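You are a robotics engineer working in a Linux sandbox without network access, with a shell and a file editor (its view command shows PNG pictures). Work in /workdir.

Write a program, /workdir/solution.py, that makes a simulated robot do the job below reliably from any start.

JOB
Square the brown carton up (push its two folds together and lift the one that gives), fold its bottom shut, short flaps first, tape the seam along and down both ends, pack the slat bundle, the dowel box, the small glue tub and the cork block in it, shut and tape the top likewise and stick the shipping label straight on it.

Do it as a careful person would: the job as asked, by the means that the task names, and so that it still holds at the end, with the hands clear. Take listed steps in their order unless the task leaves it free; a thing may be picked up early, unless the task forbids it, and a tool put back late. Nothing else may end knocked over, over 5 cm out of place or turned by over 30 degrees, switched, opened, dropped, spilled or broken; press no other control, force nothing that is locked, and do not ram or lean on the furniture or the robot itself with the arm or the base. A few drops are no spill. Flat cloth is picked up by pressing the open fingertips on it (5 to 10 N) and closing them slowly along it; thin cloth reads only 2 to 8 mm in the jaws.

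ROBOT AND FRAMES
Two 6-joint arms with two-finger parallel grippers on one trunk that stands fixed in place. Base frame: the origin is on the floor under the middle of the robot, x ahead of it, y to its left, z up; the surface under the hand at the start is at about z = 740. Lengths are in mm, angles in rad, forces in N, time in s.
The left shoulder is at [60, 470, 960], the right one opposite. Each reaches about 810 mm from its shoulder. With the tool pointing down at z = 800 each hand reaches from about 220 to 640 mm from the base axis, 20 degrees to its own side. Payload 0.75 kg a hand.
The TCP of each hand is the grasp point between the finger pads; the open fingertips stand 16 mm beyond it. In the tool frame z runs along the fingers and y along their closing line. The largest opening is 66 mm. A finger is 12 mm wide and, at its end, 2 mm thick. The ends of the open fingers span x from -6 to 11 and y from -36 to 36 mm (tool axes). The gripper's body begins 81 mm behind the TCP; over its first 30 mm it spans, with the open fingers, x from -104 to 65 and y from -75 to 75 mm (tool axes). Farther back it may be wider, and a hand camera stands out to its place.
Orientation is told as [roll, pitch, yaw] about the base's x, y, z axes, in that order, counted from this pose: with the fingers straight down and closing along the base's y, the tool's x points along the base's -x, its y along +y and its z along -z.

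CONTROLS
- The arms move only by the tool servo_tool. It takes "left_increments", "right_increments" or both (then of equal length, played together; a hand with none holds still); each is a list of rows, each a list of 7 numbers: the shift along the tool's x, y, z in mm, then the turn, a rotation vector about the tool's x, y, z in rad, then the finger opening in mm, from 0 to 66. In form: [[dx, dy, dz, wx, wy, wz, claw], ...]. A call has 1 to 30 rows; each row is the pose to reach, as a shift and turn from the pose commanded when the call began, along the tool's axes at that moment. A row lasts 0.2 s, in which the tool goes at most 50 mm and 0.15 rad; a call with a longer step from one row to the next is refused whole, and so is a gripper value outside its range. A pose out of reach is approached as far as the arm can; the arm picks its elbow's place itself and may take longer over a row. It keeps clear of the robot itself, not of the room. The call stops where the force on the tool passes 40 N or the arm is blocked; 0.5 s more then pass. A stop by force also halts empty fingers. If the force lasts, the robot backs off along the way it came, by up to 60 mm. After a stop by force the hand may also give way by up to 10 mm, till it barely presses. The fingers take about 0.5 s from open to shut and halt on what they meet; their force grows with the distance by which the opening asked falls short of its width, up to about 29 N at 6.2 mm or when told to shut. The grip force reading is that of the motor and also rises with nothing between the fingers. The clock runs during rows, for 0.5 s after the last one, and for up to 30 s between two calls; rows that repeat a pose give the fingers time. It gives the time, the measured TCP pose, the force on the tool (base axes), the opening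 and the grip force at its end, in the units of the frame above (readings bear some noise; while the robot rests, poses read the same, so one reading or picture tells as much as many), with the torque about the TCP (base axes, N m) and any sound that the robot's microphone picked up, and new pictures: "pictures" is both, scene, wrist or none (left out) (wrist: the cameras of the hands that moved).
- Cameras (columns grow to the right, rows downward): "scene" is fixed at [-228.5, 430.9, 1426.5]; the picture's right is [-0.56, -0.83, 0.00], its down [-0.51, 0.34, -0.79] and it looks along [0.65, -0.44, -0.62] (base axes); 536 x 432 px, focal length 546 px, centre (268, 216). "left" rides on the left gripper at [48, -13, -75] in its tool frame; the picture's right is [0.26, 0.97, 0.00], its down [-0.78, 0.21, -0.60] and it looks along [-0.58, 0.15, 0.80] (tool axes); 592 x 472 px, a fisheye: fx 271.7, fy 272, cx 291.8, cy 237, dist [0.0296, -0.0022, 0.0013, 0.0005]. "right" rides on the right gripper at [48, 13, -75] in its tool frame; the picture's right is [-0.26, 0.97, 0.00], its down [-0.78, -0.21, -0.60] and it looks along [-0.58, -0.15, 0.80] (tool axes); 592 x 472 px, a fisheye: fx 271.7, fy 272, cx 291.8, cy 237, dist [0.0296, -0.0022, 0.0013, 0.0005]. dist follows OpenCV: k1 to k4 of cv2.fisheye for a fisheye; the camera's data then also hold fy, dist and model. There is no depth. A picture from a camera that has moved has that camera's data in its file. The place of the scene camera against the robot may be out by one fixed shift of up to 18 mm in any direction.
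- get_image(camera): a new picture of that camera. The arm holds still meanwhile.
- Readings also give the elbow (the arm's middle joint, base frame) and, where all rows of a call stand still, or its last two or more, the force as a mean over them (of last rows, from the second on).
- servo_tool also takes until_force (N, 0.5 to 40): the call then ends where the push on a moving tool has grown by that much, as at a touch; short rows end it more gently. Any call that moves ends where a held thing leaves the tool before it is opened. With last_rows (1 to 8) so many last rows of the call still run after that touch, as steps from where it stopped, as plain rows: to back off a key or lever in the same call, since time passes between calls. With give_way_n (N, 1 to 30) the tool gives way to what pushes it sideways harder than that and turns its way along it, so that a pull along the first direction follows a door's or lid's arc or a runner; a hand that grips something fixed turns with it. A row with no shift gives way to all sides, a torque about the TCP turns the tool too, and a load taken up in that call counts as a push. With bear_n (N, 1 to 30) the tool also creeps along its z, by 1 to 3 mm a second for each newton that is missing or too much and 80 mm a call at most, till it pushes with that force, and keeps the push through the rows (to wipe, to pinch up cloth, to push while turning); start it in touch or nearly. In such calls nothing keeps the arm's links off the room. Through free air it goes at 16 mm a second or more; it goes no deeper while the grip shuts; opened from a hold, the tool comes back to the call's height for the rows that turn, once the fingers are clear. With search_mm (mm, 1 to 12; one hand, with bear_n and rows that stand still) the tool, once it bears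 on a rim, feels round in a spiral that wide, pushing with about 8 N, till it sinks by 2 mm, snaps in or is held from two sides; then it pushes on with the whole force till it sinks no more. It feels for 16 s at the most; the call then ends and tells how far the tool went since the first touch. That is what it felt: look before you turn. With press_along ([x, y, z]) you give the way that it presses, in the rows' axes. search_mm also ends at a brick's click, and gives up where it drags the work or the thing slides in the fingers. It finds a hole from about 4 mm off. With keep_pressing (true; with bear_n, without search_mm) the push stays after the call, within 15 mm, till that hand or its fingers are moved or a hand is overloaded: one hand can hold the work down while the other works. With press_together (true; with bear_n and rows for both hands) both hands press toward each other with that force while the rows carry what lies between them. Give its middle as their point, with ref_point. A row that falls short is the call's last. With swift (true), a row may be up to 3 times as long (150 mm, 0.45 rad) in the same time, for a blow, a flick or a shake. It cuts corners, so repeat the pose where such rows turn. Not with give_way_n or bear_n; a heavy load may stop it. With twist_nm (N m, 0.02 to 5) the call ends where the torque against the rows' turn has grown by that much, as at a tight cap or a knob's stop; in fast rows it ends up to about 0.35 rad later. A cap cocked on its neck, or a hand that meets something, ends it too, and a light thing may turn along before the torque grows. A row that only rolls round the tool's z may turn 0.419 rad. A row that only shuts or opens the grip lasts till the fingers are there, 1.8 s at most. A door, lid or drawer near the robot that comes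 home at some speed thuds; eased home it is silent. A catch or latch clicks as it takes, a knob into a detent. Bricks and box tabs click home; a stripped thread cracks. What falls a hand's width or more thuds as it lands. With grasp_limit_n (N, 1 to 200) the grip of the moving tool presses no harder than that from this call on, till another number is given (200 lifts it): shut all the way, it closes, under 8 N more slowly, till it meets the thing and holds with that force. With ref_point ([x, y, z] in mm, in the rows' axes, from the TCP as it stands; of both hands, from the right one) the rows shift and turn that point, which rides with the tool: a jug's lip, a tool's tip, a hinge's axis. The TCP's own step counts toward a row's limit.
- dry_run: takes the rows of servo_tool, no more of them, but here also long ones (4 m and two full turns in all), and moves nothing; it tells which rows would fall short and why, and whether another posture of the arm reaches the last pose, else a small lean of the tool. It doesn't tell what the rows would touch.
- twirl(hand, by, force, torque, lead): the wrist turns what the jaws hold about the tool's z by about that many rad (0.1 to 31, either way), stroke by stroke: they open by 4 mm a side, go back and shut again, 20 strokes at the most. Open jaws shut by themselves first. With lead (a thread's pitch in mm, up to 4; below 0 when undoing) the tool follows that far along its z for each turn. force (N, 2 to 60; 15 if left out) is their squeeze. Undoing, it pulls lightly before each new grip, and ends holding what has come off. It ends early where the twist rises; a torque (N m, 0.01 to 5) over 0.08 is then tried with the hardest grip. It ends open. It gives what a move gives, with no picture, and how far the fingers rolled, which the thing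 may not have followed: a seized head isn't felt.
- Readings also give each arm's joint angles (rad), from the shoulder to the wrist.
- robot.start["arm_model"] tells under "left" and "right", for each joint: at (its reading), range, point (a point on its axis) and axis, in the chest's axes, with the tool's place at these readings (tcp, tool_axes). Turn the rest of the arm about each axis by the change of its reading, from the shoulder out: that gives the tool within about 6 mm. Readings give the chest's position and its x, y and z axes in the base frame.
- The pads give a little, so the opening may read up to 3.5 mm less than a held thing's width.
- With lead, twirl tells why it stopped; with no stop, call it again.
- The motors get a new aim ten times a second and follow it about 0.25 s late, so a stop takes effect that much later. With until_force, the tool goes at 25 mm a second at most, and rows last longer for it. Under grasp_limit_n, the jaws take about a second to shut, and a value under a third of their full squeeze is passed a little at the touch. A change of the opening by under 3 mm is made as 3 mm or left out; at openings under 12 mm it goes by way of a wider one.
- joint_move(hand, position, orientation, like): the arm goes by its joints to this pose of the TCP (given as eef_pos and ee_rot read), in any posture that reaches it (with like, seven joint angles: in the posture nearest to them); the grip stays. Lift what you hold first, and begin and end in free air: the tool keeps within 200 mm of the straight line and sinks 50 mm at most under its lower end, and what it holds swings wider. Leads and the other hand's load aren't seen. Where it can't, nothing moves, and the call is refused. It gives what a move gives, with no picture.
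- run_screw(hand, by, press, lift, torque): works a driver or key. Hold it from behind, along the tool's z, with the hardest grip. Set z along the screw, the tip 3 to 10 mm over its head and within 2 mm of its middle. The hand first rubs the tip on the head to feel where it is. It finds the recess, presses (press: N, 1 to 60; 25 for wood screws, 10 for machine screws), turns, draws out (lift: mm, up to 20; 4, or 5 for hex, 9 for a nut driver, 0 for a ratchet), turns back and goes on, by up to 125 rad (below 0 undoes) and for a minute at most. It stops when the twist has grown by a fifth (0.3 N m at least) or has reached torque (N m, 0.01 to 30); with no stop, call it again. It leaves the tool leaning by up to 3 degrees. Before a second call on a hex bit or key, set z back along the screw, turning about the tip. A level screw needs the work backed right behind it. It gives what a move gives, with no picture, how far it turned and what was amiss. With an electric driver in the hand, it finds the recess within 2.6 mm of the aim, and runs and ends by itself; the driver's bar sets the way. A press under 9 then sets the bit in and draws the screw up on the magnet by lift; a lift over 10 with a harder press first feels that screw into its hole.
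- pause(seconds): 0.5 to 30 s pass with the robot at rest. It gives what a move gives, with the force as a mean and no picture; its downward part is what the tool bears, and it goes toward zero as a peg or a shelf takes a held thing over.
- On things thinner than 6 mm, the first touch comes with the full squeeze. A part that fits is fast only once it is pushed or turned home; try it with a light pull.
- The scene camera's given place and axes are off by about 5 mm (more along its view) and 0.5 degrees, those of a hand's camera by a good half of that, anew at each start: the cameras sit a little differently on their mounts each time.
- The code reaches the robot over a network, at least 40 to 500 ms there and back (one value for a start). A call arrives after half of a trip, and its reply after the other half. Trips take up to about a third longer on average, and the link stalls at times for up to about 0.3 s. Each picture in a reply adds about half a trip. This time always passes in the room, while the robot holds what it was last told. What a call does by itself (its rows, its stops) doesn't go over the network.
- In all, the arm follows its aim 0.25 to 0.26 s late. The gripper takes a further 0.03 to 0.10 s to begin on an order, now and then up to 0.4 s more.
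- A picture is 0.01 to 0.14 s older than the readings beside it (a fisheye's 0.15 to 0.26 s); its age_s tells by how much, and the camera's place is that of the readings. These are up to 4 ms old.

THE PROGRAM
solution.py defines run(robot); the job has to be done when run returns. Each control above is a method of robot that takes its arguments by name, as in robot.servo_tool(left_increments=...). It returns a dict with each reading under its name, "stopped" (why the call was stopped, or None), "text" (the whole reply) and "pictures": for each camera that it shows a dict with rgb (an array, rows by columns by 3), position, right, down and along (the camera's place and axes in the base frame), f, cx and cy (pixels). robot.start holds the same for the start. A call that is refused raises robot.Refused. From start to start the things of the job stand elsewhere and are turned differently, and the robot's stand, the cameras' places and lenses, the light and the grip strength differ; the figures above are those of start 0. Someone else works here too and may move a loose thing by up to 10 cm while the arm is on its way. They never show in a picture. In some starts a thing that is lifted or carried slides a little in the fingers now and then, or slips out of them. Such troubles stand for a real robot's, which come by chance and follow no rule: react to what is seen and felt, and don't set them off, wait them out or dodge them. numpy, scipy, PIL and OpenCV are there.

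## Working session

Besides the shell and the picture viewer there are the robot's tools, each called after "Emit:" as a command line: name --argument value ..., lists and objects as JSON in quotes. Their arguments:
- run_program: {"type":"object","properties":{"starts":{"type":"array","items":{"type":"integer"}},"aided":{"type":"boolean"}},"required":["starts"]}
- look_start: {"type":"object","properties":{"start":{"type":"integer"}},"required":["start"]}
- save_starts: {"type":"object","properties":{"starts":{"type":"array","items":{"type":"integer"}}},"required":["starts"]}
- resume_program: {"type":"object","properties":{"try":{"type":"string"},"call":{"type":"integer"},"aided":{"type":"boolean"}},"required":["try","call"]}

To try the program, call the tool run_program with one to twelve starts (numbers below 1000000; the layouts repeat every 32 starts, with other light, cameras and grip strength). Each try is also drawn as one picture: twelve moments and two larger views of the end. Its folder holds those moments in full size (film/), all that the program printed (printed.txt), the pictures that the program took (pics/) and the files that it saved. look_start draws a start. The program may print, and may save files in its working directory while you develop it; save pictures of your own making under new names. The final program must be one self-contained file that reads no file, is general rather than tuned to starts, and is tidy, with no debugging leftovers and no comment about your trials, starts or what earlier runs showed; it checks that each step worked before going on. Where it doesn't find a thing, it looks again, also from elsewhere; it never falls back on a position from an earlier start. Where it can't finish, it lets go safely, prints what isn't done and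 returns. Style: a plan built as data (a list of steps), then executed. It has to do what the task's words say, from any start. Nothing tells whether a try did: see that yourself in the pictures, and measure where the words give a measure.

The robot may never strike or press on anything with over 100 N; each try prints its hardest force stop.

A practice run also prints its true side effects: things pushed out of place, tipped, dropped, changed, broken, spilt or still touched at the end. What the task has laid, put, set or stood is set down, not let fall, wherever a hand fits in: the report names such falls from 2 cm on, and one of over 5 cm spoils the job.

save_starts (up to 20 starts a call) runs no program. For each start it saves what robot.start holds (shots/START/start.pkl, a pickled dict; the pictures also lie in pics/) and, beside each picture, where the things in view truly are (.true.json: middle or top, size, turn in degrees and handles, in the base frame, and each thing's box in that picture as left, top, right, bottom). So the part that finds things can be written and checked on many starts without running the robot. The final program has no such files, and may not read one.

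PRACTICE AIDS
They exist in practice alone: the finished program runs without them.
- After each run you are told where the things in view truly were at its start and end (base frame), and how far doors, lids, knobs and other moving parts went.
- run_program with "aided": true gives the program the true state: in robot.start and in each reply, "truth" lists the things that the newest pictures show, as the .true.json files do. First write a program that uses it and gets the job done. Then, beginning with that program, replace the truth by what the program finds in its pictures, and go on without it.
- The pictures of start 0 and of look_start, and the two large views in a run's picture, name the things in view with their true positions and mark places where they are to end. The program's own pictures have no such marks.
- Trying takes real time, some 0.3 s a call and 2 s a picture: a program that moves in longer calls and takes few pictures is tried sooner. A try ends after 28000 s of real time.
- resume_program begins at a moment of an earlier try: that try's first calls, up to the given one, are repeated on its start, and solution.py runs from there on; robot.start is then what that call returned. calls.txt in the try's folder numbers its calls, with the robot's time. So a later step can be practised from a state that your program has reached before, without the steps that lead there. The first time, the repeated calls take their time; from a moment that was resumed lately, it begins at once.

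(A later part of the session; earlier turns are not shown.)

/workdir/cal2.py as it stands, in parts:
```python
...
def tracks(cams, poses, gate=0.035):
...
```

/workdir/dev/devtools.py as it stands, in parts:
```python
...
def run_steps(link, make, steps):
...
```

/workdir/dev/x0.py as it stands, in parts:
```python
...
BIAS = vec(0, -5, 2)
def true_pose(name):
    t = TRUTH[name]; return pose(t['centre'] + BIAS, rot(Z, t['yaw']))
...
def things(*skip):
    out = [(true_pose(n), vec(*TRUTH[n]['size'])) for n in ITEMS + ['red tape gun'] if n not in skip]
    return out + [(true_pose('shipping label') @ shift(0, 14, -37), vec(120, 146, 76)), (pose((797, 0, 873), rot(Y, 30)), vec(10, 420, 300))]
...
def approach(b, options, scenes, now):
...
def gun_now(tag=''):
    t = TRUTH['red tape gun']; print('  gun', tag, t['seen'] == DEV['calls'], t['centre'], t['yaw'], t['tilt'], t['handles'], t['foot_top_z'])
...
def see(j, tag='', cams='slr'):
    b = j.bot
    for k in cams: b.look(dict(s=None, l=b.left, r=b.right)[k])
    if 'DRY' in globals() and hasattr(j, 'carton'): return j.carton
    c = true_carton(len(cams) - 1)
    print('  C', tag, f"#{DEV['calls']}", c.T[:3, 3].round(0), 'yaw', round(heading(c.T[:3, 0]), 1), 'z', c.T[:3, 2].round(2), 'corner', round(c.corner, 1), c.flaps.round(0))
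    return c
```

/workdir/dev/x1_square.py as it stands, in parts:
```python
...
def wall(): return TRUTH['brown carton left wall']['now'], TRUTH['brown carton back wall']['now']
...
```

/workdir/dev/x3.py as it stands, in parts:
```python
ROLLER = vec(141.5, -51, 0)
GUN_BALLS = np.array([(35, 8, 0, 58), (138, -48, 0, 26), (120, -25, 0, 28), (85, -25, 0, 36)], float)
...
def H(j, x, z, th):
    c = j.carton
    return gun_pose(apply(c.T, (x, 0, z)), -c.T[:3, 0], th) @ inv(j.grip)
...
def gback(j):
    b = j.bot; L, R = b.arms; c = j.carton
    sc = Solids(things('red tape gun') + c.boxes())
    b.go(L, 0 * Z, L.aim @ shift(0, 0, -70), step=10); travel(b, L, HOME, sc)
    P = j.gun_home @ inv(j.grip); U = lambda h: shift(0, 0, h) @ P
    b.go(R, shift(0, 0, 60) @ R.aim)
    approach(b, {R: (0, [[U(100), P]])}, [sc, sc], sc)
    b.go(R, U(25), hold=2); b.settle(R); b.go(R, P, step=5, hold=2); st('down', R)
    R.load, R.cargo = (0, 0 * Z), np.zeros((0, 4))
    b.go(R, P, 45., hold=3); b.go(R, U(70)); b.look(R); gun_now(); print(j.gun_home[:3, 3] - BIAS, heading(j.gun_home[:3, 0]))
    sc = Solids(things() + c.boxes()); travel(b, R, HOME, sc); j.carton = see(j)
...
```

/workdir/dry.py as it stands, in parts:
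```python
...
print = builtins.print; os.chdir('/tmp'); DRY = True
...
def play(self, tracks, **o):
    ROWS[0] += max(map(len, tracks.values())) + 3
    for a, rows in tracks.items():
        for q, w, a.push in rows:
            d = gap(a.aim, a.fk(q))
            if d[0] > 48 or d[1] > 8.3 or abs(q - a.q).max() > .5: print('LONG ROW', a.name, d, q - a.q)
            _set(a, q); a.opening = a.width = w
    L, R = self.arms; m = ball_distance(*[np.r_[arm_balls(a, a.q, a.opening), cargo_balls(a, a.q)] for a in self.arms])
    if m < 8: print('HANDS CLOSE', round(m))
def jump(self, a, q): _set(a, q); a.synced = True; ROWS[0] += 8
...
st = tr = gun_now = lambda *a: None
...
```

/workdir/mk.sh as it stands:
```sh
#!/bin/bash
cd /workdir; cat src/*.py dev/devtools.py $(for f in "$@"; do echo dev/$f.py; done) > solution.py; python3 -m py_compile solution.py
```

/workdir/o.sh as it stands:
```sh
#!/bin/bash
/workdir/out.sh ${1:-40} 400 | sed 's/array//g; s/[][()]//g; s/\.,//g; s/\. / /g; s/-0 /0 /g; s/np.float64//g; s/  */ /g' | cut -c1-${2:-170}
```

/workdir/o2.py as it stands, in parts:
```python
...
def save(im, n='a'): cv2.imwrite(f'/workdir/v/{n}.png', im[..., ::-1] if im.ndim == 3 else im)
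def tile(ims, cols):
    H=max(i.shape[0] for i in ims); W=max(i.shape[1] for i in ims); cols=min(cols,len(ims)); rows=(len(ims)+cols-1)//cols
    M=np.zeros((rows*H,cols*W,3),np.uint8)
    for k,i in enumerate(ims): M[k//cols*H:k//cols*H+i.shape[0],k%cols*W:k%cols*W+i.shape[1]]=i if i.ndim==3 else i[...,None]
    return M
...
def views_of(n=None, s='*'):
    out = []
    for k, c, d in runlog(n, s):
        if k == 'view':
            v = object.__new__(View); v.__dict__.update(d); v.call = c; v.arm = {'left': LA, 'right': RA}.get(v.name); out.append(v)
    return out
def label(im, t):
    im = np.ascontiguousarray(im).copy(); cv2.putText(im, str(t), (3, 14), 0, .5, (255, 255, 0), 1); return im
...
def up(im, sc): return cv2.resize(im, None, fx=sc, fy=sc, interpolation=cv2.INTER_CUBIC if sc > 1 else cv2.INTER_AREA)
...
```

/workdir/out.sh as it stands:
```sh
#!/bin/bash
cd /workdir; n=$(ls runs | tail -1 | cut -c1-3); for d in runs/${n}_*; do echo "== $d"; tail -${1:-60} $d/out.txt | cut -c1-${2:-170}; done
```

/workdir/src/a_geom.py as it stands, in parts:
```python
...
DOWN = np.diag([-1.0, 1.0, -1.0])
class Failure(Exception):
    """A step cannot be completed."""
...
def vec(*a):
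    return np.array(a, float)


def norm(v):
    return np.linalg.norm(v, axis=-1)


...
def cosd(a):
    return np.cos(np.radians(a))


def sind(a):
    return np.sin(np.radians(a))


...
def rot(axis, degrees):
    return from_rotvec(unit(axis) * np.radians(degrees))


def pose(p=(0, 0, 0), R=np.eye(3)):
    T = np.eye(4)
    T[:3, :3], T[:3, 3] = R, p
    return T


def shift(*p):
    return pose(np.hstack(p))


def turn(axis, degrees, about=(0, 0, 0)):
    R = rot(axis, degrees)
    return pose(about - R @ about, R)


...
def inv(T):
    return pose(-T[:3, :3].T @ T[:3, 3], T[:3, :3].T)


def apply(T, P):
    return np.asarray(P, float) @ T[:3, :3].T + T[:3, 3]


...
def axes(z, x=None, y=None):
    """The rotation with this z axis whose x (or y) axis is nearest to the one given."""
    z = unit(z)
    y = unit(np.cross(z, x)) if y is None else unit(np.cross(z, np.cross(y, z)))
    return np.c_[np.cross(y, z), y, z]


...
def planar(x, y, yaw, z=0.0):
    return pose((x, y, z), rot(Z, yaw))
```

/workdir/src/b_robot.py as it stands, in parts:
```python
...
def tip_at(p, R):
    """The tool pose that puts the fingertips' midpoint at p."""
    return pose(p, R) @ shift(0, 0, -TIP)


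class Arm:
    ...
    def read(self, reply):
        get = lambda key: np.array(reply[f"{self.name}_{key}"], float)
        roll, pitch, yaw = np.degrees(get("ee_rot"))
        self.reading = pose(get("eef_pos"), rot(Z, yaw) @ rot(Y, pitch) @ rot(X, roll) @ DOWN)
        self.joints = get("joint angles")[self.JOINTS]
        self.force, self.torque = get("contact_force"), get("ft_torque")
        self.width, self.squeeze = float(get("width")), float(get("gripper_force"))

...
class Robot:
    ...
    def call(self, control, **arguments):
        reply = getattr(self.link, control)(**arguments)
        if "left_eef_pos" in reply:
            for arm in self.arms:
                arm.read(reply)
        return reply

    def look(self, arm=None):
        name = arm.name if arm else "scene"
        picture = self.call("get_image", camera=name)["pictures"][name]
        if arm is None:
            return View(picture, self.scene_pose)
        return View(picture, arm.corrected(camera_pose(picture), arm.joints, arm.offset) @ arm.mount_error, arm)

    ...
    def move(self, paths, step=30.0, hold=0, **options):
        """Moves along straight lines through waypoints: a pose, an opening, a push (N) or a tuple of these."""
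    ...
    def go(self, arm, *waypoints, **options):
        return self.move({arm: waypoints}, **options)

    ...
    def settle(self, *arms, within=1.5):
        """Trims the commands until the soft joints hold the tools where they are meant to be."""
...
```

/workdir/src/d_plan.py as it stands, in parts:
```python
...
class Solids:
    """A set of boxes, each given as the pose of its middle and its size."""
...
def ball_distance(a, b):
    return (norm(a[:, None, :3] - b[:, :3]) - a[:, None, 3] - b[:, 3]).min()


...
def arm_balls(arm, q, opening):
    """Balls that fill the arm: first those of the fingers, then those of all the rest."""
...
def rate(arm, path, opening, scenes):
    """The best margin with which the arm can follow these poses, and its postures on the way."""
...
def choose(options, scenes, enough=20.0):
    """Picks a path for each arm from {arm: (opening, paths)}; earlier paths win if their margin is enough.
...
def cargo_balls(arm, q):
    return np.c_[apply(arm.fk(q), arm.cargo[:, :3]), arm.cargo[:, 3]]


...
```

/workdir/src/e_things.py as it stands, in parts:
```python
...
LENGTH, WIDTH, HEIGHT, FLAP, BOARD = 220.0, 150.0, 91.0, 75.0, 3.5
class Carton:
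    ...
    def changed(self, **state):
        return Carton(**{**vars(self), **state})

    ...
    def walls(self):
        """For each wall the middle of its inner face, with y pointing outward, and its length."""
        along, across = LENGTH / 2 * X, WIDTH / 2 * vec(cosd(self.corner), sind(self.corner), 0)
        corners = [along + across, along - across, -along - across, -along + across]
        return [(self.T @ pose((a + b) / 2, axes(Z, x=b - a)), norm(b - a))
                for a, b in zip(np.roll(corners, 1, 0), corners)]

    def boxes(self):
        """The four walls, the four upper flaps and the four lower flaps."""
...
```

```bash
cd /workdir
cat > dev/x5.py <<'EOF'
def gpick1(j):
    b = j.bot; L, R = b.arms
    b.look(); G = j.gun_home = true_pose('red tape gun'); gun_now()
    sc = Solids(things('red tape gun') + j.carton.boxes())
    if not R.synced: b.jump(R, R.q)
    P = G @ pose(vec(-44, -17, 3), axes(vec(1, 0, -1), y=-Y))
    U = lambda h: shift(0, 0, h) @ P
    approach(b, {R: (40, [[U(60), P]])}, [sc, sc], Solids(things() + j.carton.boxes()))
    b.go(R, U(35), hold=2); b.settle(R); b.look(R); b.go(R, P, step=12, hold=2); b.settle(R)
    b.go(R, 0., hold=4); st('grip', R)
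    j.grip = j.grip0 = inv(P) @ G
    def rel():
        b.look(R); t = TRUTH['red tape gun']; a, h = apply(inv(R.now @ j.grip0), [t['centre'] + BIAS, t['handles'][0] + BIAS]); piv = np.degrees(np.arctan2(h[2] - a[2], a[0] - h[0])); print('  rel', a.round(), h.round(), round(piv, 1)); return piv
    rel()
    R.load = (0.38, apply(j.grip, (5, 0, 0))); R.cargo = np.c_[apply(j.grip, GUN_BALLS[:, :3]), GUN_BALLS[:, 3]]
    b.go(R, U(30), step=8, hold=2); rel(); b.go(R, U(70), step=8, hold=2); rel(); b.go(R, U(130), step=12, hold=2); st('up', R); rel()
    b.call('pause', seconds=15); j.grip = j.grip0 @ turn(Y, rel(), vec(-44, -17, 3)); b.look()
def run(link): run_steps(link, Job, 'cal square more stand short long gpick')
EOF
./mk.sh x0 x3 x5 && python3 dry.py 48 long | cut -c1-150 | tail -8
```

```text
  pick 14.8 {'right': (0, array([ 0.51,  0.2 ,  2.47, -2.43,  0.37, -0.44]))}
  rel [0. 0. 0.] [-93. -17.   0.] 0.0
  rel [  0.  -0. -30.] [-93. -17. -30.] 0.0
  rel [  0.  -0. -70.] [-93. -17. -70.] 0.0
  rel [  -0.   -0. -130.] [ -93.  -17. -130.] 0.0
  rel [  -0.   -0. -130.] [ -93.  -17. -130.] 0.0
ok gpick 22.6
```

Emit:
resume_program --try "048_start15" --call 196 --aided true

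```text
start 15: the program ran to its end; ended at 492 s after 23 calls; force stops 0; side effects: pk carton back bottom is still touched; pk carton front bottom is still touched; pk gun is still touched; picture: runs/056_start15/film.png
truly, at the start (base frame, mm): brown carton middle [433.0, 75.0, 742.0], turned -90.0 degrees; slat bundle middle [451.0, 364.0, 755.0], turned -178.0 degrees; brown carton inside top [393.0, 75.0, 818.0], turned -90.0 degrees; dowel box middle [431.0, 476.0, 757.0], turned 71.0 degrees; small glue tub middle [609.0, 54.0, 757.0], turned 3.0 degrees; cork block middle [610.0, 206.0, 754.0], turned 98.0 degrees; shipping label middle [493.0, -445.0, 815.0], turned -90.0 degrees; brown carton back bottom flap middle [349.0, -75.0, 751.0], turned to 0.0 degrees (shut 90.0, open 0.0); brown carton back wall middle [433.0, -75.0, 751.0], turned to 178.0 degrees (shut 90.0, open 0.0); brown carton left wall middle [433.0, 110.0, 748.0], turned to 2.0 degrees (shut 90.0, open 0.0); brown carton left top flap middle [513.0, 110.0, 748.0], turned to 0.0 degrees (shut 90.0, open 0.0); brown carton left bottom flap middle [353.0, 110.0, 748.0], turned to 0.0 degrees (shut 90.0, open 0.0); brown carton front bottom flap middle [349.0, 75.0, 742.0], turned to 0.0 degrees (shut 90.0, open 0.0); brown carton back top flap middle [517.0, -75.0, 751.0], turned to 0.0 degrees (shut 90.0, open 0.0); brown carton front top flap middle [517.0, 75.0, 742.0], turned to 0.0 degrees (shut 90.0, open 0.0); red tape gun middle [462.0, -291.0, 769.0], turned 10.0 degrees
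truly, at the end (base frame, mm): brown carton middle [354.0, -102.0, 862.0], turned -45.0 degrees; slat bundle middle [451.0, 364.0, 755.0], turned -178.0 degrees; brown carton inside top [408.0, -47.0, 902.0], turned -45.0 degrees; dowel box middle [431.0, 476.0, 757.0], turned 71.0 degrees; small glue tub middle [609.0, 54.0, 757.0], turned 3.0 degrees; cork block middle [610.0, 206.0, 754.0], turned 98.0 degrees; shipping label middle [493.0, -445.0, 815.0], turned -90.0 degrees; brown carton left bottom flap middle [357.0, 2.0, 903.0], turned to 90.8 degrees (shut 90.0, open 0.0); red tape gun middle [465.0, -292.0, 898.0], turned 10.0 degrees; brown carton back bottom flap middle [439.0, -24.0, 908.0], turned to 90.3 degrees (shut 90.0, open 0.0); brown carton front bottom flap middle [381.0, -74.0, 908.0], turned to 90.3 degrees (shut 90.0, open 0.0); brown carton left wall middle [331.0, 30.0, 861.0], turned to 87.6 degrees (shut 90.0, open 0.0); brown carton back wall middle [467.0, 3.0, 862.0], turned to 92.4 degrees (shut 90.0, open 0.0); brown carton right bottom flap middle [463.0, -100.0, 904.0], turned to 91.4 degrees (shut 90.0, open 0.0); brown carton left top flap middle [332.0, 29.0, 781.0], turned to 0.0 degrees (shut 90.0, open 0.0); brown carton back top flap middle [467.0, 3.0, 779.0], turned to -0.3 degrees (shut 90.0, open 0.0)
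truly, parts that move: brown carton back bottom flap turns from 90 (shut) to 0 (open) degrees: 0 at the start, 0 to 90.3 on the way, 90.3 at the end; brown carton back wall turns from 90 (shut) to 0 (open) degrees: 178 at the start, 92.4 to 178 on the way, 92.4 at the end; brown carton left wall turns from 90 (shut) to 0 (open) degrees: 2 at the start, 2 to 87.6 on the way, 87.6 at the end; brown carton left top flap turns from 90 (shut) to 0 (open) degrees: 0 at the start, 0 to 0 on the way, 0 at the end; brown carton left bottom flap turns from 90 (shut) to 0 (open) degrees: 0 at the start, 0 to 90.8 on the way, 90.8 at the end; brown carton front bottom flap turns from 90 (shut) to 0 (open) degrees: 0 at the start, 0 to 90.3 on the way, 90.3 at the end; brown carton back top flap turns from 90 (shut) to 0 (open) degrees: 0 at the start, -0.3 to 0.6 on the way, -0.3 at the end; brown carton front top flap turns from 90 (shut) to 0 (open) degrees: 0 at the start, 0 to 4.6 on the way, 4.6 at the end
```

```bash
cd /workdir && ./o.sh 30 150; rm -f v/a.png; python3 -c "
from o2 import *
r=[v for v in views_of() if v.name=='right']
save(tile([label(v.rgb,v.call) for v in (r[0],r[1],r[-1])],3))
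"
```

```text
== runs/056_start15
restored 048_start15/ck_451.2_334.pkl long 0.2
 gun False 462.0, -291.0, 769.0 10.0 0 373.0, -324.0, 769.0 740.0, 798.0
 pick 14.8 {'right': 0, 0.51, 0.2 , 2.47, -2.43, 0.37, -0.44}
grip #209 r 423 -321 774 err 1.1 -0.5 -0.4 0.1 -0.2 0.2 F -3 -1 4 w 21.6 31.9
 rel -1 1 0 -94 -16 1 0.2
 rel 0 1 -1 -94 -17 2 2.0
 rel 0 1 -1 -94 -16 2 2.0
up #215 r 423 -325 899 err 1.9 -4.7 -4.7 -0.5 0.5 -1.1 F 1 0 -7 w 21.6 32.3
 rel 0 2 -1 -94 -16 2 1.8
 rel -1 2 -1 -94 -16 2 1.8
CK gpick call 219 t=492
```

View /workdir/v/a.png

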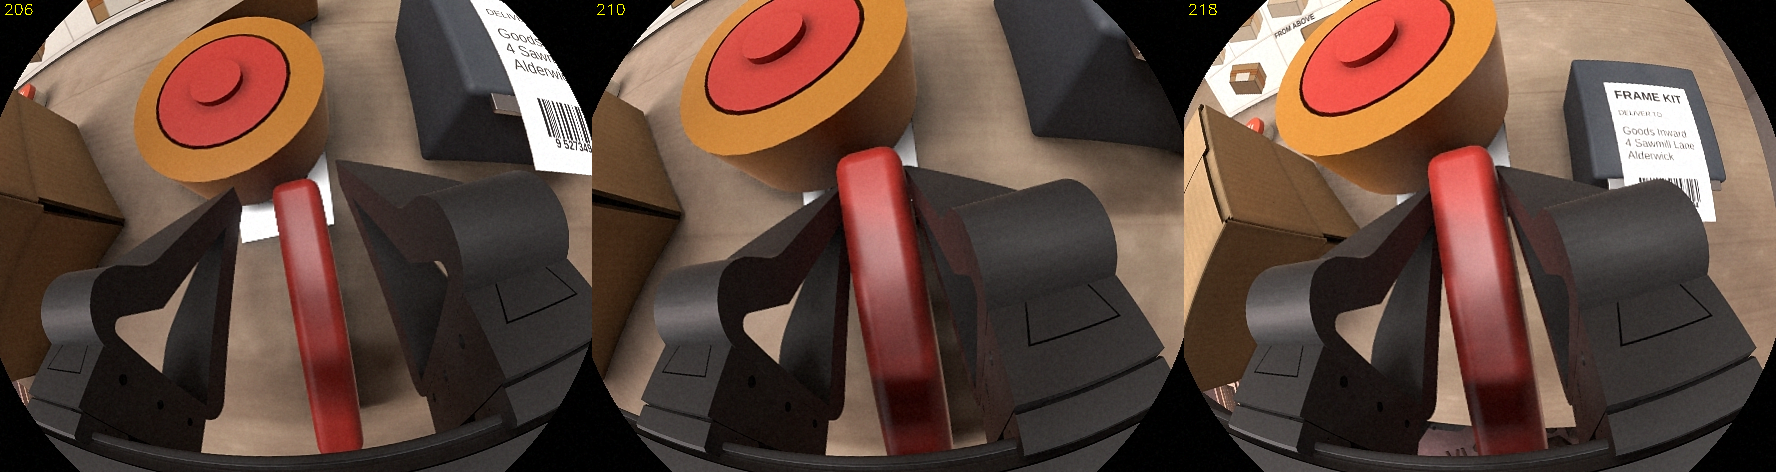

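```bash
cd /workdir
sed -i '$d' dev/x5.py; cat >> dev/x5.py <<'EOF'
def shower(j):
    b = j.bot; L, R = b.arms; c = j.carton
    def show(tag, cams='r'):
        print(tag, ((R.now - R.aim)[:3, 3] @ c.T[:3, :3]).round(0), apply(inv(c.T) @ R.now @ j.grip, ROLLER).round(), (R.force @ c.T[:3, :3]).round(), R.width, end='')
        if cams: see(j, '', cams)
        else: print()
    return show
def tape1(j):
    b = j.bot; L, R = b.arms; c = j.carton; u = c.T[:3, 0]; show = shower(j)
    R.load = (0.45, R.load[1])
    sc = Solids(things('red tape gun') + c.boxes())
    path = [H(j, 150, -10, 8), H(j, 125, -10, 8), H(j, 125, 59, 8), H(j, 0, 59, 15), H(j, -125, 59, 45), H(j, -125, -8, 50)]
    approach(b, {R: (0, [path])}, [sc] * len(path), sc); show('at', ''); b.settle(R)
    b.go(R, H(j, 126, -10, 8), -10 * u, step=6, hold=3); show('press')
    for z in (8, 26, 42): b.go(R, H(j, 126, z, 8), step=5, hold=2); show(z, '')
    b.go(R, 0 * Z, H(j, 128, 64, 8), H(j, 108, 64, 8), H(j, 108, 59, 8), -14 * Z, step=5, hold=2); show('corner')
    b.go(R, H(j, 35, 59, 10), step=6, hold=2); show('top2')
def tape2(j):
    b = j.bot; L, R = b.arms; c = j.carton; u = c.T[:3, 0]; show = shower(j)
    sc = Solids(things('red tape gun') + c.boxes())
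    b.go(L, 0 * Z, L.aim @ shift(0, 0, -60), step=10)
    Rs = [c.T[:3, :3] @ rot(Z, az) @ rot(Y, t) @ rot(Z, r) @ DOWN for t in (30, 20) for az in (100, 120, 140) for r in (180, 135, 225)]
    paths = [[tip_at(apply(c.T, (-15, 60, z)), Q) for z in (75, 50)] for Q in Rs]
    gun = [(c.T @ shift(-100, -20, 200), vec(400, 100, 300))]
    i, = approach(b, {L: (0, paths)}, [Solids(c.boxes() + gun)] * 2, sc)
    b.go(L, paths[i][1], -16 * Z, step=6, hold=2)
    b.go(R, H(j, -30, 59, 12), H(j, -110, 59, 18), step=8, hold=2); show('end', 'rl')
    b.go(R, 0 * Z, H(j, -112, 63, 18), H(j, -130, 62, 45), H(j, -132, 46, 52), step=8, hold=2); show('over', 'rl')
    b.go(R, H(j, -126, 46, 52), 8 * u, step=5, hold=2); show('wall')
    for z in (25, 0): b.go(R, H(j, -126, z, 52), step=5, hold=2); show(z, '')
def cut(j):
    b = j.bot; L, R = b.arms; c = j.carton; u = c.T[:3, 0]; show = shower(j)
    for th in (46, 40, 34):
        b.go(R, H(j, -126, 0, th), step=5, hold=2); show(th, '')
    b.go(R, (H(j, -150, 0, 34), 0 * Z), H(j, -150, 100, 20), H(j, 0, 130, 10), H(j, 190, 100, 0), step=15, hold=2); show('far', 'rs')
def run(link): run_steps(link, Job, 'cal square more stand short long gpick tape1 tape2 cut gback inspect')
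EOF
sed -i 's/P = j.gun_home @ inv(j.grip); U/P = j.gun_home @ inv(j.grip0); U/' dev/x3.py
./mk.sh x0 x3 x5 && python3 dry.py 56 gpick | cut -c1-100 | grep -v '^[a-z0-9]* \[' | tail -12
```

```text
  pick 20.0 {'right': (0, array([ 0.56,  0.21,  1.55,  0.1 ,  0.63, -0.34]))}
  pick 6.2 {'left': (5, array([ 0.73,  0.76,  0.84,  0.48,  1.31, -0.39]))}
HANDS CLOSE -11
ok tape2 50.6
  pick 8.6 {'right': (0, array([ 0.51,  0.06,  2.45, -2.03,  0.26, -0.86]))}
[ 462. -291.  769.] 10.0
ok gback 98.0
  pick 19.9 {'left': (2, array([ 0.95,  0.13,  2.42, -0.25, -0.48,  1.88]))}
  pick 19.5 {'right': (13, array([ 0.41,  0.74,  0.88,  0.52,  1.55, -1.62]))}
ok inspect 110.6
```

```bash
cd /workdir && sed -i "s/if m < 8: print('HANDS CLOSE', round(m))/if m < 8: print('HANDS CLOSE', round(m), 'bare', round(ball_distance(*[arm_balls(a, a.q, a.opening) for a in self.arms])))/" dry.py && python3 dry.py 56 gpick | cut -c1-60 | grep -A1 HANDS
```

```text
HANDS CLOSE -11 bare 81
end [-0. -0.  0.] [-110.   -0.   59.] [ 1.  2. -4.] 0.0over 
```

```bash
cd /workdir && python3 - <<'EOF'
s=open('dev/x5.py').read()
s=s.replace("    R.load = (0.45, R.load[1])\n","    R.load = (0.45, R.load[1])\n    B = np.array([(35 + 32 * cosd(a), 8 + 32 * sind(a), 0, 32) for a in range(0, 360, 60)] + GUN_BALLS[1:].tolist()); R.cargo = np.c_[apply(j.grip, B[:, :3]), B[:, 3]]\n")
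open('dev/x5.py','w').write(s)
EOF
./mk.sh x0 x3 x5 && python3 dry.py 56 gpick | cut -c1-60 | grep -A1 HANDS
```

```text
HANDS CLOSE 5 bare 81
end [-0. -0.  0.] [-110.   -0.   59.] [ 1.  2. -4.] 0.0over 
```

```bash
cd /workdir && sed -i 's/H(j, -110, 59, 18)/H(j, -110, 59, 12)/; s/H(j, -112, 63, 18)/H(j, -112, 63, 12)/' dev/x5.py && python3 - <<'EOF'
s=open('dry.py').read()
s=s.replace("""    for a, rows in tracks.items():
        for q, w, a.push in rows:
""","""    ms = []
    for k in range(max(map(len, tracks.values()))):
        ms.append(ball_distance(*[np.r_[arm_balls(a, a.q, a.opening), cargo_balls(a, a.q)] for a in self.arms]))
        for a, rows in tracks.items():
            q, w, a.push = rows[min(k, len(rows) - 1)]
""").replace("    if m < 8: print","    m = min(m, *ms)\n    if m < 8: print")
open('dry.py','w').write(s)
EOF
./mk.sh x0 x3 x5 && python3 dry.py 56 gpick | grep -o "HANDS.*\|^end\|over\|wall\|ok.*\|FAIL.*" | cut -c1-60
```

```text
ok tape1 23.6
HANDS CLOSE 5 bare 74
end
HANDS CLOSE 4 bare 91
over
wall
ok tape2 50.4
HANDS CLOSE 0 bare 199
ok cut 64.8
ok gback 97.8
ok inspect 110.4
```

Emit:
resume_program --try "056_start15" --call 219 --aided true

```text
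start 15: the program ran to its end; ended at 613 s after 67 calls; force stops 0; side effects: none; picture: runs/057_start15/film.png
truly, at the start (base frame, mm): brown carton middle [433.0, 75.0, 742.0], turned -90.0 degrees; slat bundle middle [451.0, 364.0, 755.0], turned -178.0 degrees; brown carton inside top [393.0, 75.0, 818.0], turned -90.0 degrees; dowel box middle [431.0, 476.0, 757.0], turned 71.0 degrees; small glue tub middle [609.0, 54.0, 757.0], turned 3.0 degrees; cork block middle [610.0, 206.0, 754.0], turned 98.0 degrees; shipping label middle [493.0, -445.0, 815.0], turned -90.0 degrees; brown carton back bottom flap middle [349.0, -75.0, 751.0], turned to 0.0 degrees (shut 90.0, open 0.0); brown carton back wall middle [433.0, -75.0, 751.0], turned to 178.0 degrees (shut 90.0, open 0.0); brown carton left wall middle [433.0, 110.0, 748.0], turned to 2.0 degrees (shut 90.0, open 0.0); brown carton left top flap middle [513.0, 110.0, 748.0], turned to 0.0 degrees (shut 90.0, open 0.0); brown carton left bottom flap middle [353.0, 110.0, 748.0], turned to 0.0 degrees (shut 90.0, open 0.0); brown carton front bottom flap middle [349.0, 75.0, 742.0], turned to 0.0 degrees (shut 90.0, open 0.0); brown carton back top flap middle [517.0, -75.0, 751.0], turned to 0.0 degrees (shut 90.0, open 0.0); brown carton front top flap middle [517.0, 75.0, 742.0], turned to 0.0 degrees (shut 90.0, open 0.0); red tape gun middle [462.0, -291.0, 769.0], turned 10.0 degrees
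truly, at the end (base frame, mm): brown carton middle [354.0, -101.0, 861.0], turned -44.0 degrees; slat bundle middle [451.0, 364.0, 755.0], turned -178.0 degrees; brown carton inside top [408.0, -46.0, 901.0], turned -44.0 degrees; dowel box middle [431.0, 476.0, 757.0], turned 71.0 degrees; small glue tub middle [609.0, 54.0, 757.0], turned 3.0 degrees; cork block middle [610.0, 206.0, 754.0], turned 98.0 degrees; shipping label middle [493.0, -445.0, 815.0], turned -90.0 degrees; brown carton left wall middle [330.0, 30.0, 861.0], turned to 87.5 degrees (shut 90.0, open 0.0); brown carton right wall middle [490.0, -125.0, 861.0], turned to 87.5 degrees (shut 90.0, open 0.0); brown carton right bottom flap middle [464.0, -98.0, 902.0], turned to 91.3 degrees (shut 90.0, open 0.0); brown carton left bottom flap middle [356.0, 2.0, 903.0], turned to 90.7 degrees (shut 90.0, open 0.0); brown carton left top flap middle [330.0, 30.0, 782.0], turned to -0.0 degrees (shut 90.0, open 0.0); brown carton right top flap middle [490.0, -126.0, 782.0], turned to 0.0 degrees (shut 90.0, open 0.0); brown carton front bottom flap middle [381.0, -73.0, 907.0], turned to 90.3 degrees (shut 90.0, open 0.0); brown carton back bottom flap middle [439.0, -22.0, 907.0], turned to 90.3 degrees (shut 90.0, open 0.0); red tape gun middle [468.0, -290.0, 769.0], turned 11.0 degrees
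truly, parts that move: brown carton back bottom flap turns from 90 (shut) to 0 (open) degrees: 0 at the start, 0 to 90.4 on the way, 90.3 at the end; brown carton back wall turns from 90 (shut) to 0 (open) degrees: 178 at the start, 92.4 to 178 on the way, 92.5 at the end; brown carton left wall turns from 90 (shut) to 0 (open) degrees: 2 at the start, 2 to 87.6 on the way, 87.5 at the end; brown carton left top flap turns from 90 (shut) to 0 (open) degrees: 0 at the start, 0 to 0 on the way, -0 at the end; brown carton left bottom flap turns from 90 (shut) to 0 (open) degrees: 0 at the start, 0 to 90.8 on the way, 90.7 at the end; brown carton front bottom flap turns from 90 (shut) to 0 (open) degrees: 0 at the start, 0 to 90.3 on the way, 90.3 at the end; brown carton back top flap turns from 90 (shut) to 0 (open) degrees: 0 at the start, -0.8 to 0.6 on the way, 0.1 at the end; brown carton front top flap turns from 90 (shut) to 0 (open) degrees: 0 at the start, 0 to 4.9 on the way, 2.1 at the end
```

```bash
cd /workdir && ./o.sh 60 130; rm -f v/a.png; python3 -c "
from o2 import *
vs=views_of(); print([(v.call,v.name[0]) for v in vs])
r=[v for v in vs if v.name=='right']
save(tile([label(v.rgb,v.call) for v in [r[0],r[2],r[5]]+vs[-3:]],3))
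"
```

```text
== runs/057_start15
restored 056_start15/ck_491.7_423.pkl gpick 0.1
 pick 20.0 {'right': 0, 0.56, 0.21, 1.55, 0.1 , 0.63, -0.34}
at -1 0 -4 150 -2 -14 -1 -10 -6 21.6
press -16 3 1 115 2 -9 8 10 -3 22.1 C #227 409 -53 863 yaw -44.4 z 0 0 1 corner 87.5 90 91 90 91 0 0 5 -0.
 ! 228 None 'heard: rip'
8 -16 4 -1 114 2 7 6 2 -9 22.1
26 -18 3 -3 111 1 23 4 1 -9 22.3
 ! 230 None 'heard: rip'
42 -18 3 -2 111 2 40 6 1 -9 22.3
 ! 231 None 'heard: rip'
corner -1 2 -1 107 1 58 1 5 7 21.6 C #232 409 -53 863 yaw -44.2 z 0 0 1 corner 87.5 90 91 90 91 -1 0 5 -0.
 ! 233 None 'heard: rip, rip'
top2 1 0 -1 36 -1 58 1 -1 3 21.6 C #234 409 -53 863 yaw -44.2 z 0 0 1 corner 87.5 90 91 90 91 -1 0 5 -0.
CK tape1 call 234 t=519
 pick 6.2 {'left': 5, 0.73, 0.76, 0.84, 0.48, 1.31, -0.39}
 ! 240 None 'heard: rip, rip, rip'
end 3 0 0 -106 -2 59 5 -7 1 21.6 C #242 410 -52 863 yaw -44.1 z 0 0 1 corner 87.5 90 91 90 91 0 0 5 -0.
over -2 -1 -1 -135 -1 43 4 -3 -3 21.6 C #245 410 -52 863 yaw -44.2 z 0 0 1 corner 87.5 90 91 90 91 0 0 5 -0.
 ! 246 None 'heard: rip'
wall 9 5 3 -120 3 46 -16 10 -2 22.1 C #247 410 -52 863 yaw -44.2 z 0 0 1 corner 87.5 90 91 90 91 0 0 5 -0.
 ! 248 None 'heard: rip'
25 9 7 1 -119 4 23 -20 15 -1 22.1
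 ! 249 None 'heard: rip'
0 11 6 5 -119 4 1 -14 11 -2 22.3
CK tape2 call 249 t=547
 ! 250 None 'heard: snap'
46 10 6 0 -118 3 -3 -18 14 -3 22.3
40 10 6 0 -120 3 -2 -16 13 -3 22.3
34 8 5 2 -121 4 0 -15 13 -3 22.3
far -1 0 -1 189 -1 99 -5 -12 -11 21.9 C #256 410 -52 863 yaw -44.1 z 0 0 1 corner 87.5 90 91 90 91 0 0 5 -0.
CK cut call 256 t=562
 pick 8.6 {'right': 0, 0.51, 0.06, 2.45, -2.03, 0.26, -0.86}
down #268 r 426 -318 779 err 4.5 2.2 5.4 0.2 -0.7 0.7 F -5 0 4 w 21.6 32.3
 gun True 468.0, -290.0, 769.0 11.0 0 379.0, -325.0, 769.0 740.0, 798.0
 462 -291 769 10.0
 C #276 410 -53 863 yaw -44.1 z 0 0 1 corner 87.5 90 91 90 91 0 0 2 -0.
CK gback call 276 t=598
 pick 19.9 {'left': 2, 0.97, 0.12, 2.43, -0.19, -0.48, 1.84}
 pick 19.9 {'right': 2, 0.22, 0.87, 0.98, 1.01, 1.67, 2.61}
 C #286 410 -53 863 yaw -44.1 z 0 0 1 corner 87.5 90 91 90 91 0 0 2 -0.
CK inspect call 286 t=613
[(227, 'r'), (232, 'r'), (234, 'r'), (241, 'r'), (242, 'l'), (244, 'r'), (245, 'l'), (247, 'r'), (255, 'r'), (256, 's'), (271, 'r'), (274, 's'), (275, 'l'), (276, 'r'), (284, 's'), (285, 'l'), (286, 'r')]
```

View /workdir/v/a.png

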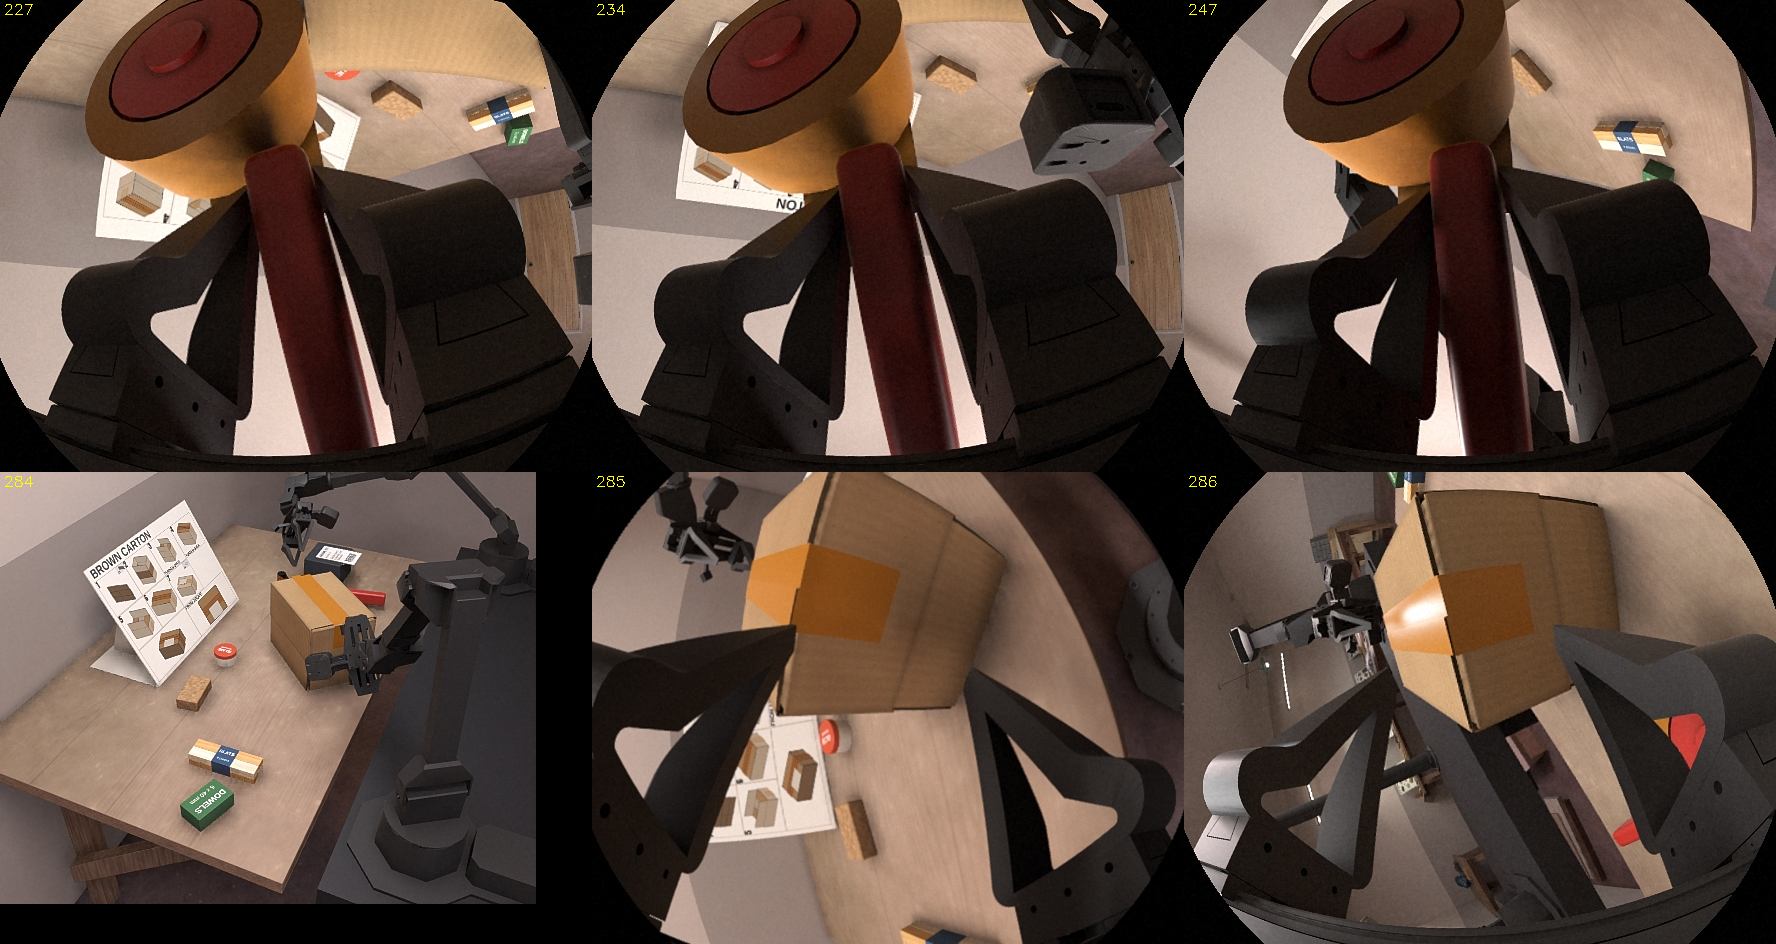

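```bash
cd /workdir && cp dev/x5.py dev/x5_tape.py
cat > dev/x6.py <<'EOF'
TIPS = np.array([(x, y, 0) for x in (-6, 8) for y in (-9.5, 9.5)])
def on_wall(c, i, s, up, swing, back=0):
    R = rot(X, up) @ axes(-Y, y=s * Z) @ rot(Y, -swing)
    return c.walls()[i][0] @ tip_at(vec(0, BOARD + back - (TIPS @ R.T)[:, 1].min(), -33), R)
def flip(j):
    b = j.bot; L, R = b.arms; c = j.carton; wall = {L: 0, R: 2}
    air = planar(430, -10, -20, 935 + 33); goal = planar(410, 30, -30, 742 + 47.25) @ turn(Y, 180)
    for way in (1, -1):
        Ts = [c.T, c.T, shift(0, 0, 70) @ c.T] + [air @ turn(Y, way * a, vec(0, 0, -33)) for a in range(0, 181, 30)] + [shift(0, 0, 70) @ goal, goal, goal]
        cs = [c.changed(T=T) for T in Ts]; scenes = [Solids(things() + x.boxes()) for x in cs]
        backs = [30] + [0] * 11 + [30]; ups = [40] * 3 + [0] * 7 + [-40] * 3
        plans = [(s, [a] * 3 + [10] * 7 + [0] * 3) for a in (0, 15, 25) for s in (1, -1)]
        paths = {a: [[on_wall(x, wall[a], s, u, w, k) for x, u, w, k in zip(cs, ups, ws, backs)] for s, ws in plans] for a in b.arms}
        options = {a: (14, paths[a]) for a in b.arms}
        print(way, [[round(max(-99, rate(a, p, 14, scenes)[0])) for p in paths[a]] for a in b.arms])
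        if choose(options, scenes)[0] > 3: break
    ii = approach(b, options, scenes, scenes[0]); P = {a: paths[a][i] for a, i in zip(b.arms, ii)}
    F = lambda a, k, f=11: -f * cs[k].walls()[wall[a]][0][:3, 1]
    def to(ks, tag, step=12):
        b.move({a: [(P[a][k], F(a, k)) for k in ks] for a in P}, step=step, hold=2)
        print(tag, [(a.now - a.aim)[:3, 3].round() for a in P], Ts[ks[-1]][:3, 3].round(), end=''); k = see(j)
        if norm(k.T[:3, 3] - Ts[ks[-1]][:3, 3]) > 40 and 'DRY' not in globals(): raise Failure('lost')
    b.move({a: [P[a][0]] for a in P}, hold=1); b.settle(L, R)
    b.move({a: [P[a][1]] + [F(a, 1, f) for f in np.linspace(0, 11, 12)] for a in P}, step=6, hold=2); see(j, 'sq')
    to([2], 'up'); to([3], 'air'); to([4, 5, 6], 90); to([7, 8, 9], 180); to([10], 'over'); to([11], 'down', 8)
    b.move({a: [0 * Z, P[a][12]] for a in P}, step=6, hold=2); j.carton = cs[-1]; j.carton = see(j, 'free')
def run(link): run_steps(link, Job, 'cal square more stand short long gpick tape1 tape2 cut gback flip')
EOF
./mk.sh x0 x6 && python3 dry.py 57 gback | cut -c1-150 | tail -12
```

```text
1 [[-99, -99, -99, 15, -99, 23], [-99, -99, -99, -99, -99, -99]]
-1 [[-99, -99, -99, 13, -99, 16], [-99, -99, -99, -99, -99, -99]]
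  pick -inf None
    right [[[-2.8, 0.4, -1.8], [0.3, -0.4, 1.4]], [[-2.8, 0.4, -1.8], [0.3, -0.4, 1.4]], [[-2.3, 0.1, -2.4], [0.9, -0.1, 0.8]], [[2.8, 1.2, -1.4], [-0
    right [[[-2.8, 0.4, 1.4], [0.3, -0.4, -1.8]], [[-2.8, 0.4, 1.4], [0.3, -0.4, -1.8]], [[-2.3, 0.1, 0.8], [0.9, -0.1, -2.4]], [[2.2, 1.2, 2.0], [-0.
FAILURE flip no way
```

```bash
cd /workdir && sed -i 's/ups = \[40\] \* 3 + \[0\] \* 7 + \[-40\] \* 3/ups = [35, 35, 15] + [0] * 7 + [-15, -35, -35]/; s/planar(430, -10, -20, 935 + 33)/planar(430, -10, -15, 925 + 33)/; s/goal = planar(410, 30, -30/goal = planar(410, 30, -20/' dev/x6.py && ./mk.sh x0 x6 && python3 dry.py 57 gback | cut -c1-150 | tail -12
```

```text
1 [[-99, -99, -99, 10, -99, 28], [-99, 21, -99, 22, -99, 21]]
  pick 18.3 {'left': (5, array([ 0.5 ,  0.97,  1.09,  1.16,  1.13, -0.61])), 'right': (1, array([ 0.97,  0.28,  2.46,  0.25, -0.57, -1.69]))}
up [array([0., 0., 0.]), array([0., 0., 0.])] [410. -53. 933.]air [array([-0., -0.,  0.]), array([0., 0., 0.])] [430. -10. 958.]90 [array([0., 0., 0.]
```

Emit:
resume_program --try "057_start15" --call 276 --aided true

```text
start 15: the program ran to its end; ended at 620 s after 17 calls; force stops 0; side effects: pk carton is still touched; pk carton back is still touched; picture: runs/058_start15/film.png
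truly, at the start (base frame, mm): brown carton middle [433.0, 75.0, 742.0], turned -90.0 degrees; slat bundle middle [451.0, 364.0, 755.0], turned -178.0 degrees; brown carton inside top [393.0, 75.0, 818.0], turned -90.0 degrees; dowel box middle [431.0, 476.0, 757.0], turned 71.0 degrees; small glue tub middle [609.0, 54.0, 757.0], turned 3.0 degrees; cork block middle [610.0, 206.0, 754.0], turned 98.0 degrees; shipping label middle [493.0, -445.0, 815.0], turned -90.0 degrees; brown carton back bottom flap middle [349.0, -75.0, 751.0], turned to 0.0 degrees (shut 90.0, open 0.0); brown carton back wall middle [433.0, -75.0, 751.0], turned to 178.0 degrees (shut 90.0, open 0.0); brown carton left wall middle [433.0, 110.0, 748.0], turned to 2.0 degrees (shut 90.0, open 0.0); brown carton left top flap middle [513.0, 110.0, 748.0], turned to 0.0 degrees (shut 90.0, open 0.0); brown carton left bottom flap middle [353.0, 110.0, 748.0], turned to 0.0 degrees (shut 90.0, open 0.0); brown carton front bottom flap middle [349.0, 75.0, 742.0], turned to 0.0 degrees (shut 90.0, open 0.0); brown carton back top flap middle [517.0, -75.0, 751.0], turned to 0.0 degrees (shut 90.0, open 0.0); brown carton front top flap middle [517.0, 75.0, 742.0], turned to 0.0 degrees (shut 90.0, open 0.0); red tape gun middle [462.0, -291.0, 769.0], turned 10.0 degrees
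truly, at the end (base frame, mm): brown carton middle [352.0, -103.0, 878.0], turned -43.0 degrees; slat bundle middle [451.0, 364.0, 755.0], turned -178.0 degrees; brown carton inside top [405.0, -46.0, 916.0], turned -43.0 degrees; dowel box middle [431.0, 476.0, 757.0], turned 71.0 degrees; small glue tub middle [609.0, 54.0, 757.0], turned 3.0 degrees; cork block middle [610.0, 206.0, 754.0], turned 98.0 degrees; shipping label middle [493.0, -445.0, 815.0], turned -90.0 degrees; brown carton back wall middle [461.0, 6.0, 875.0], turned to 92.5 degrees (shut 90.0, open 0.0); brown carton front bottom flap middle [379.0, -74.0, 923.0], turned to 90.3 degrees (shut 90.0, open 0.0); brown carton back bottom flap middle [436.0, -22.0, 922.0], turned to 90.3 degrees (shut 90.0, open 0.0); brown carton front top flap middle [352.0, -103.0, 794.0], turned to 1.3 degrees (shut 90.0, open 0.0); brown carton back top flap middle [459.0, 5.0, 792.0], turned to 1.0 degrees (shut 90.0, open 0.0); brown carton left bottom flap middle [352.0, 1.0, 919.0], turned to 90.2 degrees (shut 90.0, open 0.0); brown carton left wall middle [325.0, 28.0, 877.0], turned to 87.5 degrees (shut 90.0, open 0.0); brown carton left top flap middle [323.0, 27.0, 797.0], turned to -0.0 degrees (shut 90.0, open 0.0); red tape gun middle [471.0, -289.0, 769.0], turned 12.0 degrees
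truly, parts that move: brown carton back bottom flap turns from 90 (shut) to 0 (open) degrees: 0 at the start, 0 to 90.4 on the way, 90.3 at the end; brown carton back wall turns from 90 (shut) to 0 (open) degrees: 178 at the start, 92.4 to 178 on the way, 92.5 at the end; brown carton left wall turns from 90 (shut) to 0 (open) degrees: 2 at the start, 2 to 87.6 on the way, 87.5 at the end; brown carton left top flap turns from 90 (shut) to 0 (open) degrees: 0 at the start, 0 to 0 on the way, -0 at the end; brown carton left bottom flap turns from 90 (shut) to 0 (open) degrees: 0 at the start, 0 to 90.8 on the way, 90.2 at the end; brown carton front bottom flap turns from 90 (shut) to 0 (open) degrees: 0 at the start, 0 to 90.3 on the way, 90.3 at the end; brown carton back top flap turns from 90 (shut) to 0 (open) degrees: 0 at the start, -0.8 to 1 on the way, 1 at the end; brown carton front top flap turns from 90 (shut) to 0 (open) degrees: 0 at the start, 0 to 4.2 on the way, 1.3 at the end
```

```bash
cd /workdir && ./o.sh 30 150; rm -f v/a.png; python3 -c "
from o2 import *
show(None,[v.call for v in views_of() if v.name=='scene'],4,1.1,(130,20,450,280))
"
```

```text
== runs/058_start15
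restored 057_start15/ck_598.1_377.pkl gback 0.0
1 -99, -99, -99, 10, -99, 28, -99, 21, -99, 22, -99, 22
 pick 18.3 {'left': 5, 0.5 , 0.97, 1.09, 1.16, 1.13, -0.61, 'right': 1, 0.97, 0.28, 2.46, 0.25, -0.57, -1.69}
 C sq #289 410 -53 863 yaw -43.9 z 0 0 1 corner 87.5 90 91 90 91 0 0 2 -0.
up 0 -3 -1 1 -4 -1 410 -53 933 C #293 407 -53 878 yaw -42.7 z 0.02 0.01 1 corner 87.5 90 91 90 90 1 0 1 -0.
FAILURE flip lost
```

View /workdir/v/a.png

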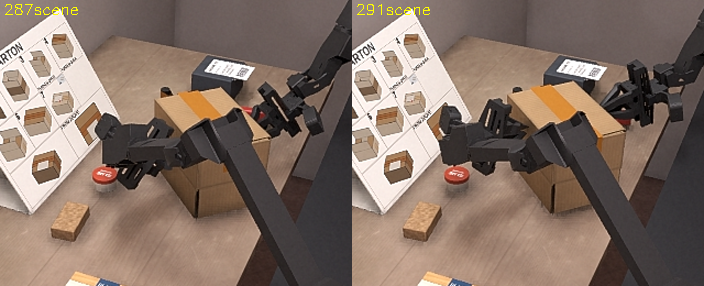

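```bash
cd /workdir && ls runs/058_start15/film; tail -9 runs/058_start15/calls.txt; rm -f v/a.png; python3 -c "
from o2 import *
fs=sorted(glob.glob('runs/058_start15/film/*.png'))[-4:]
vs=[v for v in views_of() if v.name!='scene']
save(tile([label(up(cv2.imread(f)[60:250,220:460,::-1],2),f[-9:]) for f in fs]+[label(up(v.rgb[90:280,170:410],2),v.call) for v in vs],4))
"
```

```text
00_492s.png
01_519s.png
02_519s.png
03_547s.png
04_576s.png
05_576s.png
06_607s.png
07_607s.png
08_617s.png
09_620s.png
10_620s.png
11_620s.png
285 612.6 s servo_tool
286 617.0 s servo_tool
287 617.1 s get_image
288 617.2 s get_image
289 617.2 s get_image
290 619.5 s servo_tool
291 619.5 s get_image
292 619.6 s get_image
293 619.7 s get_image
```

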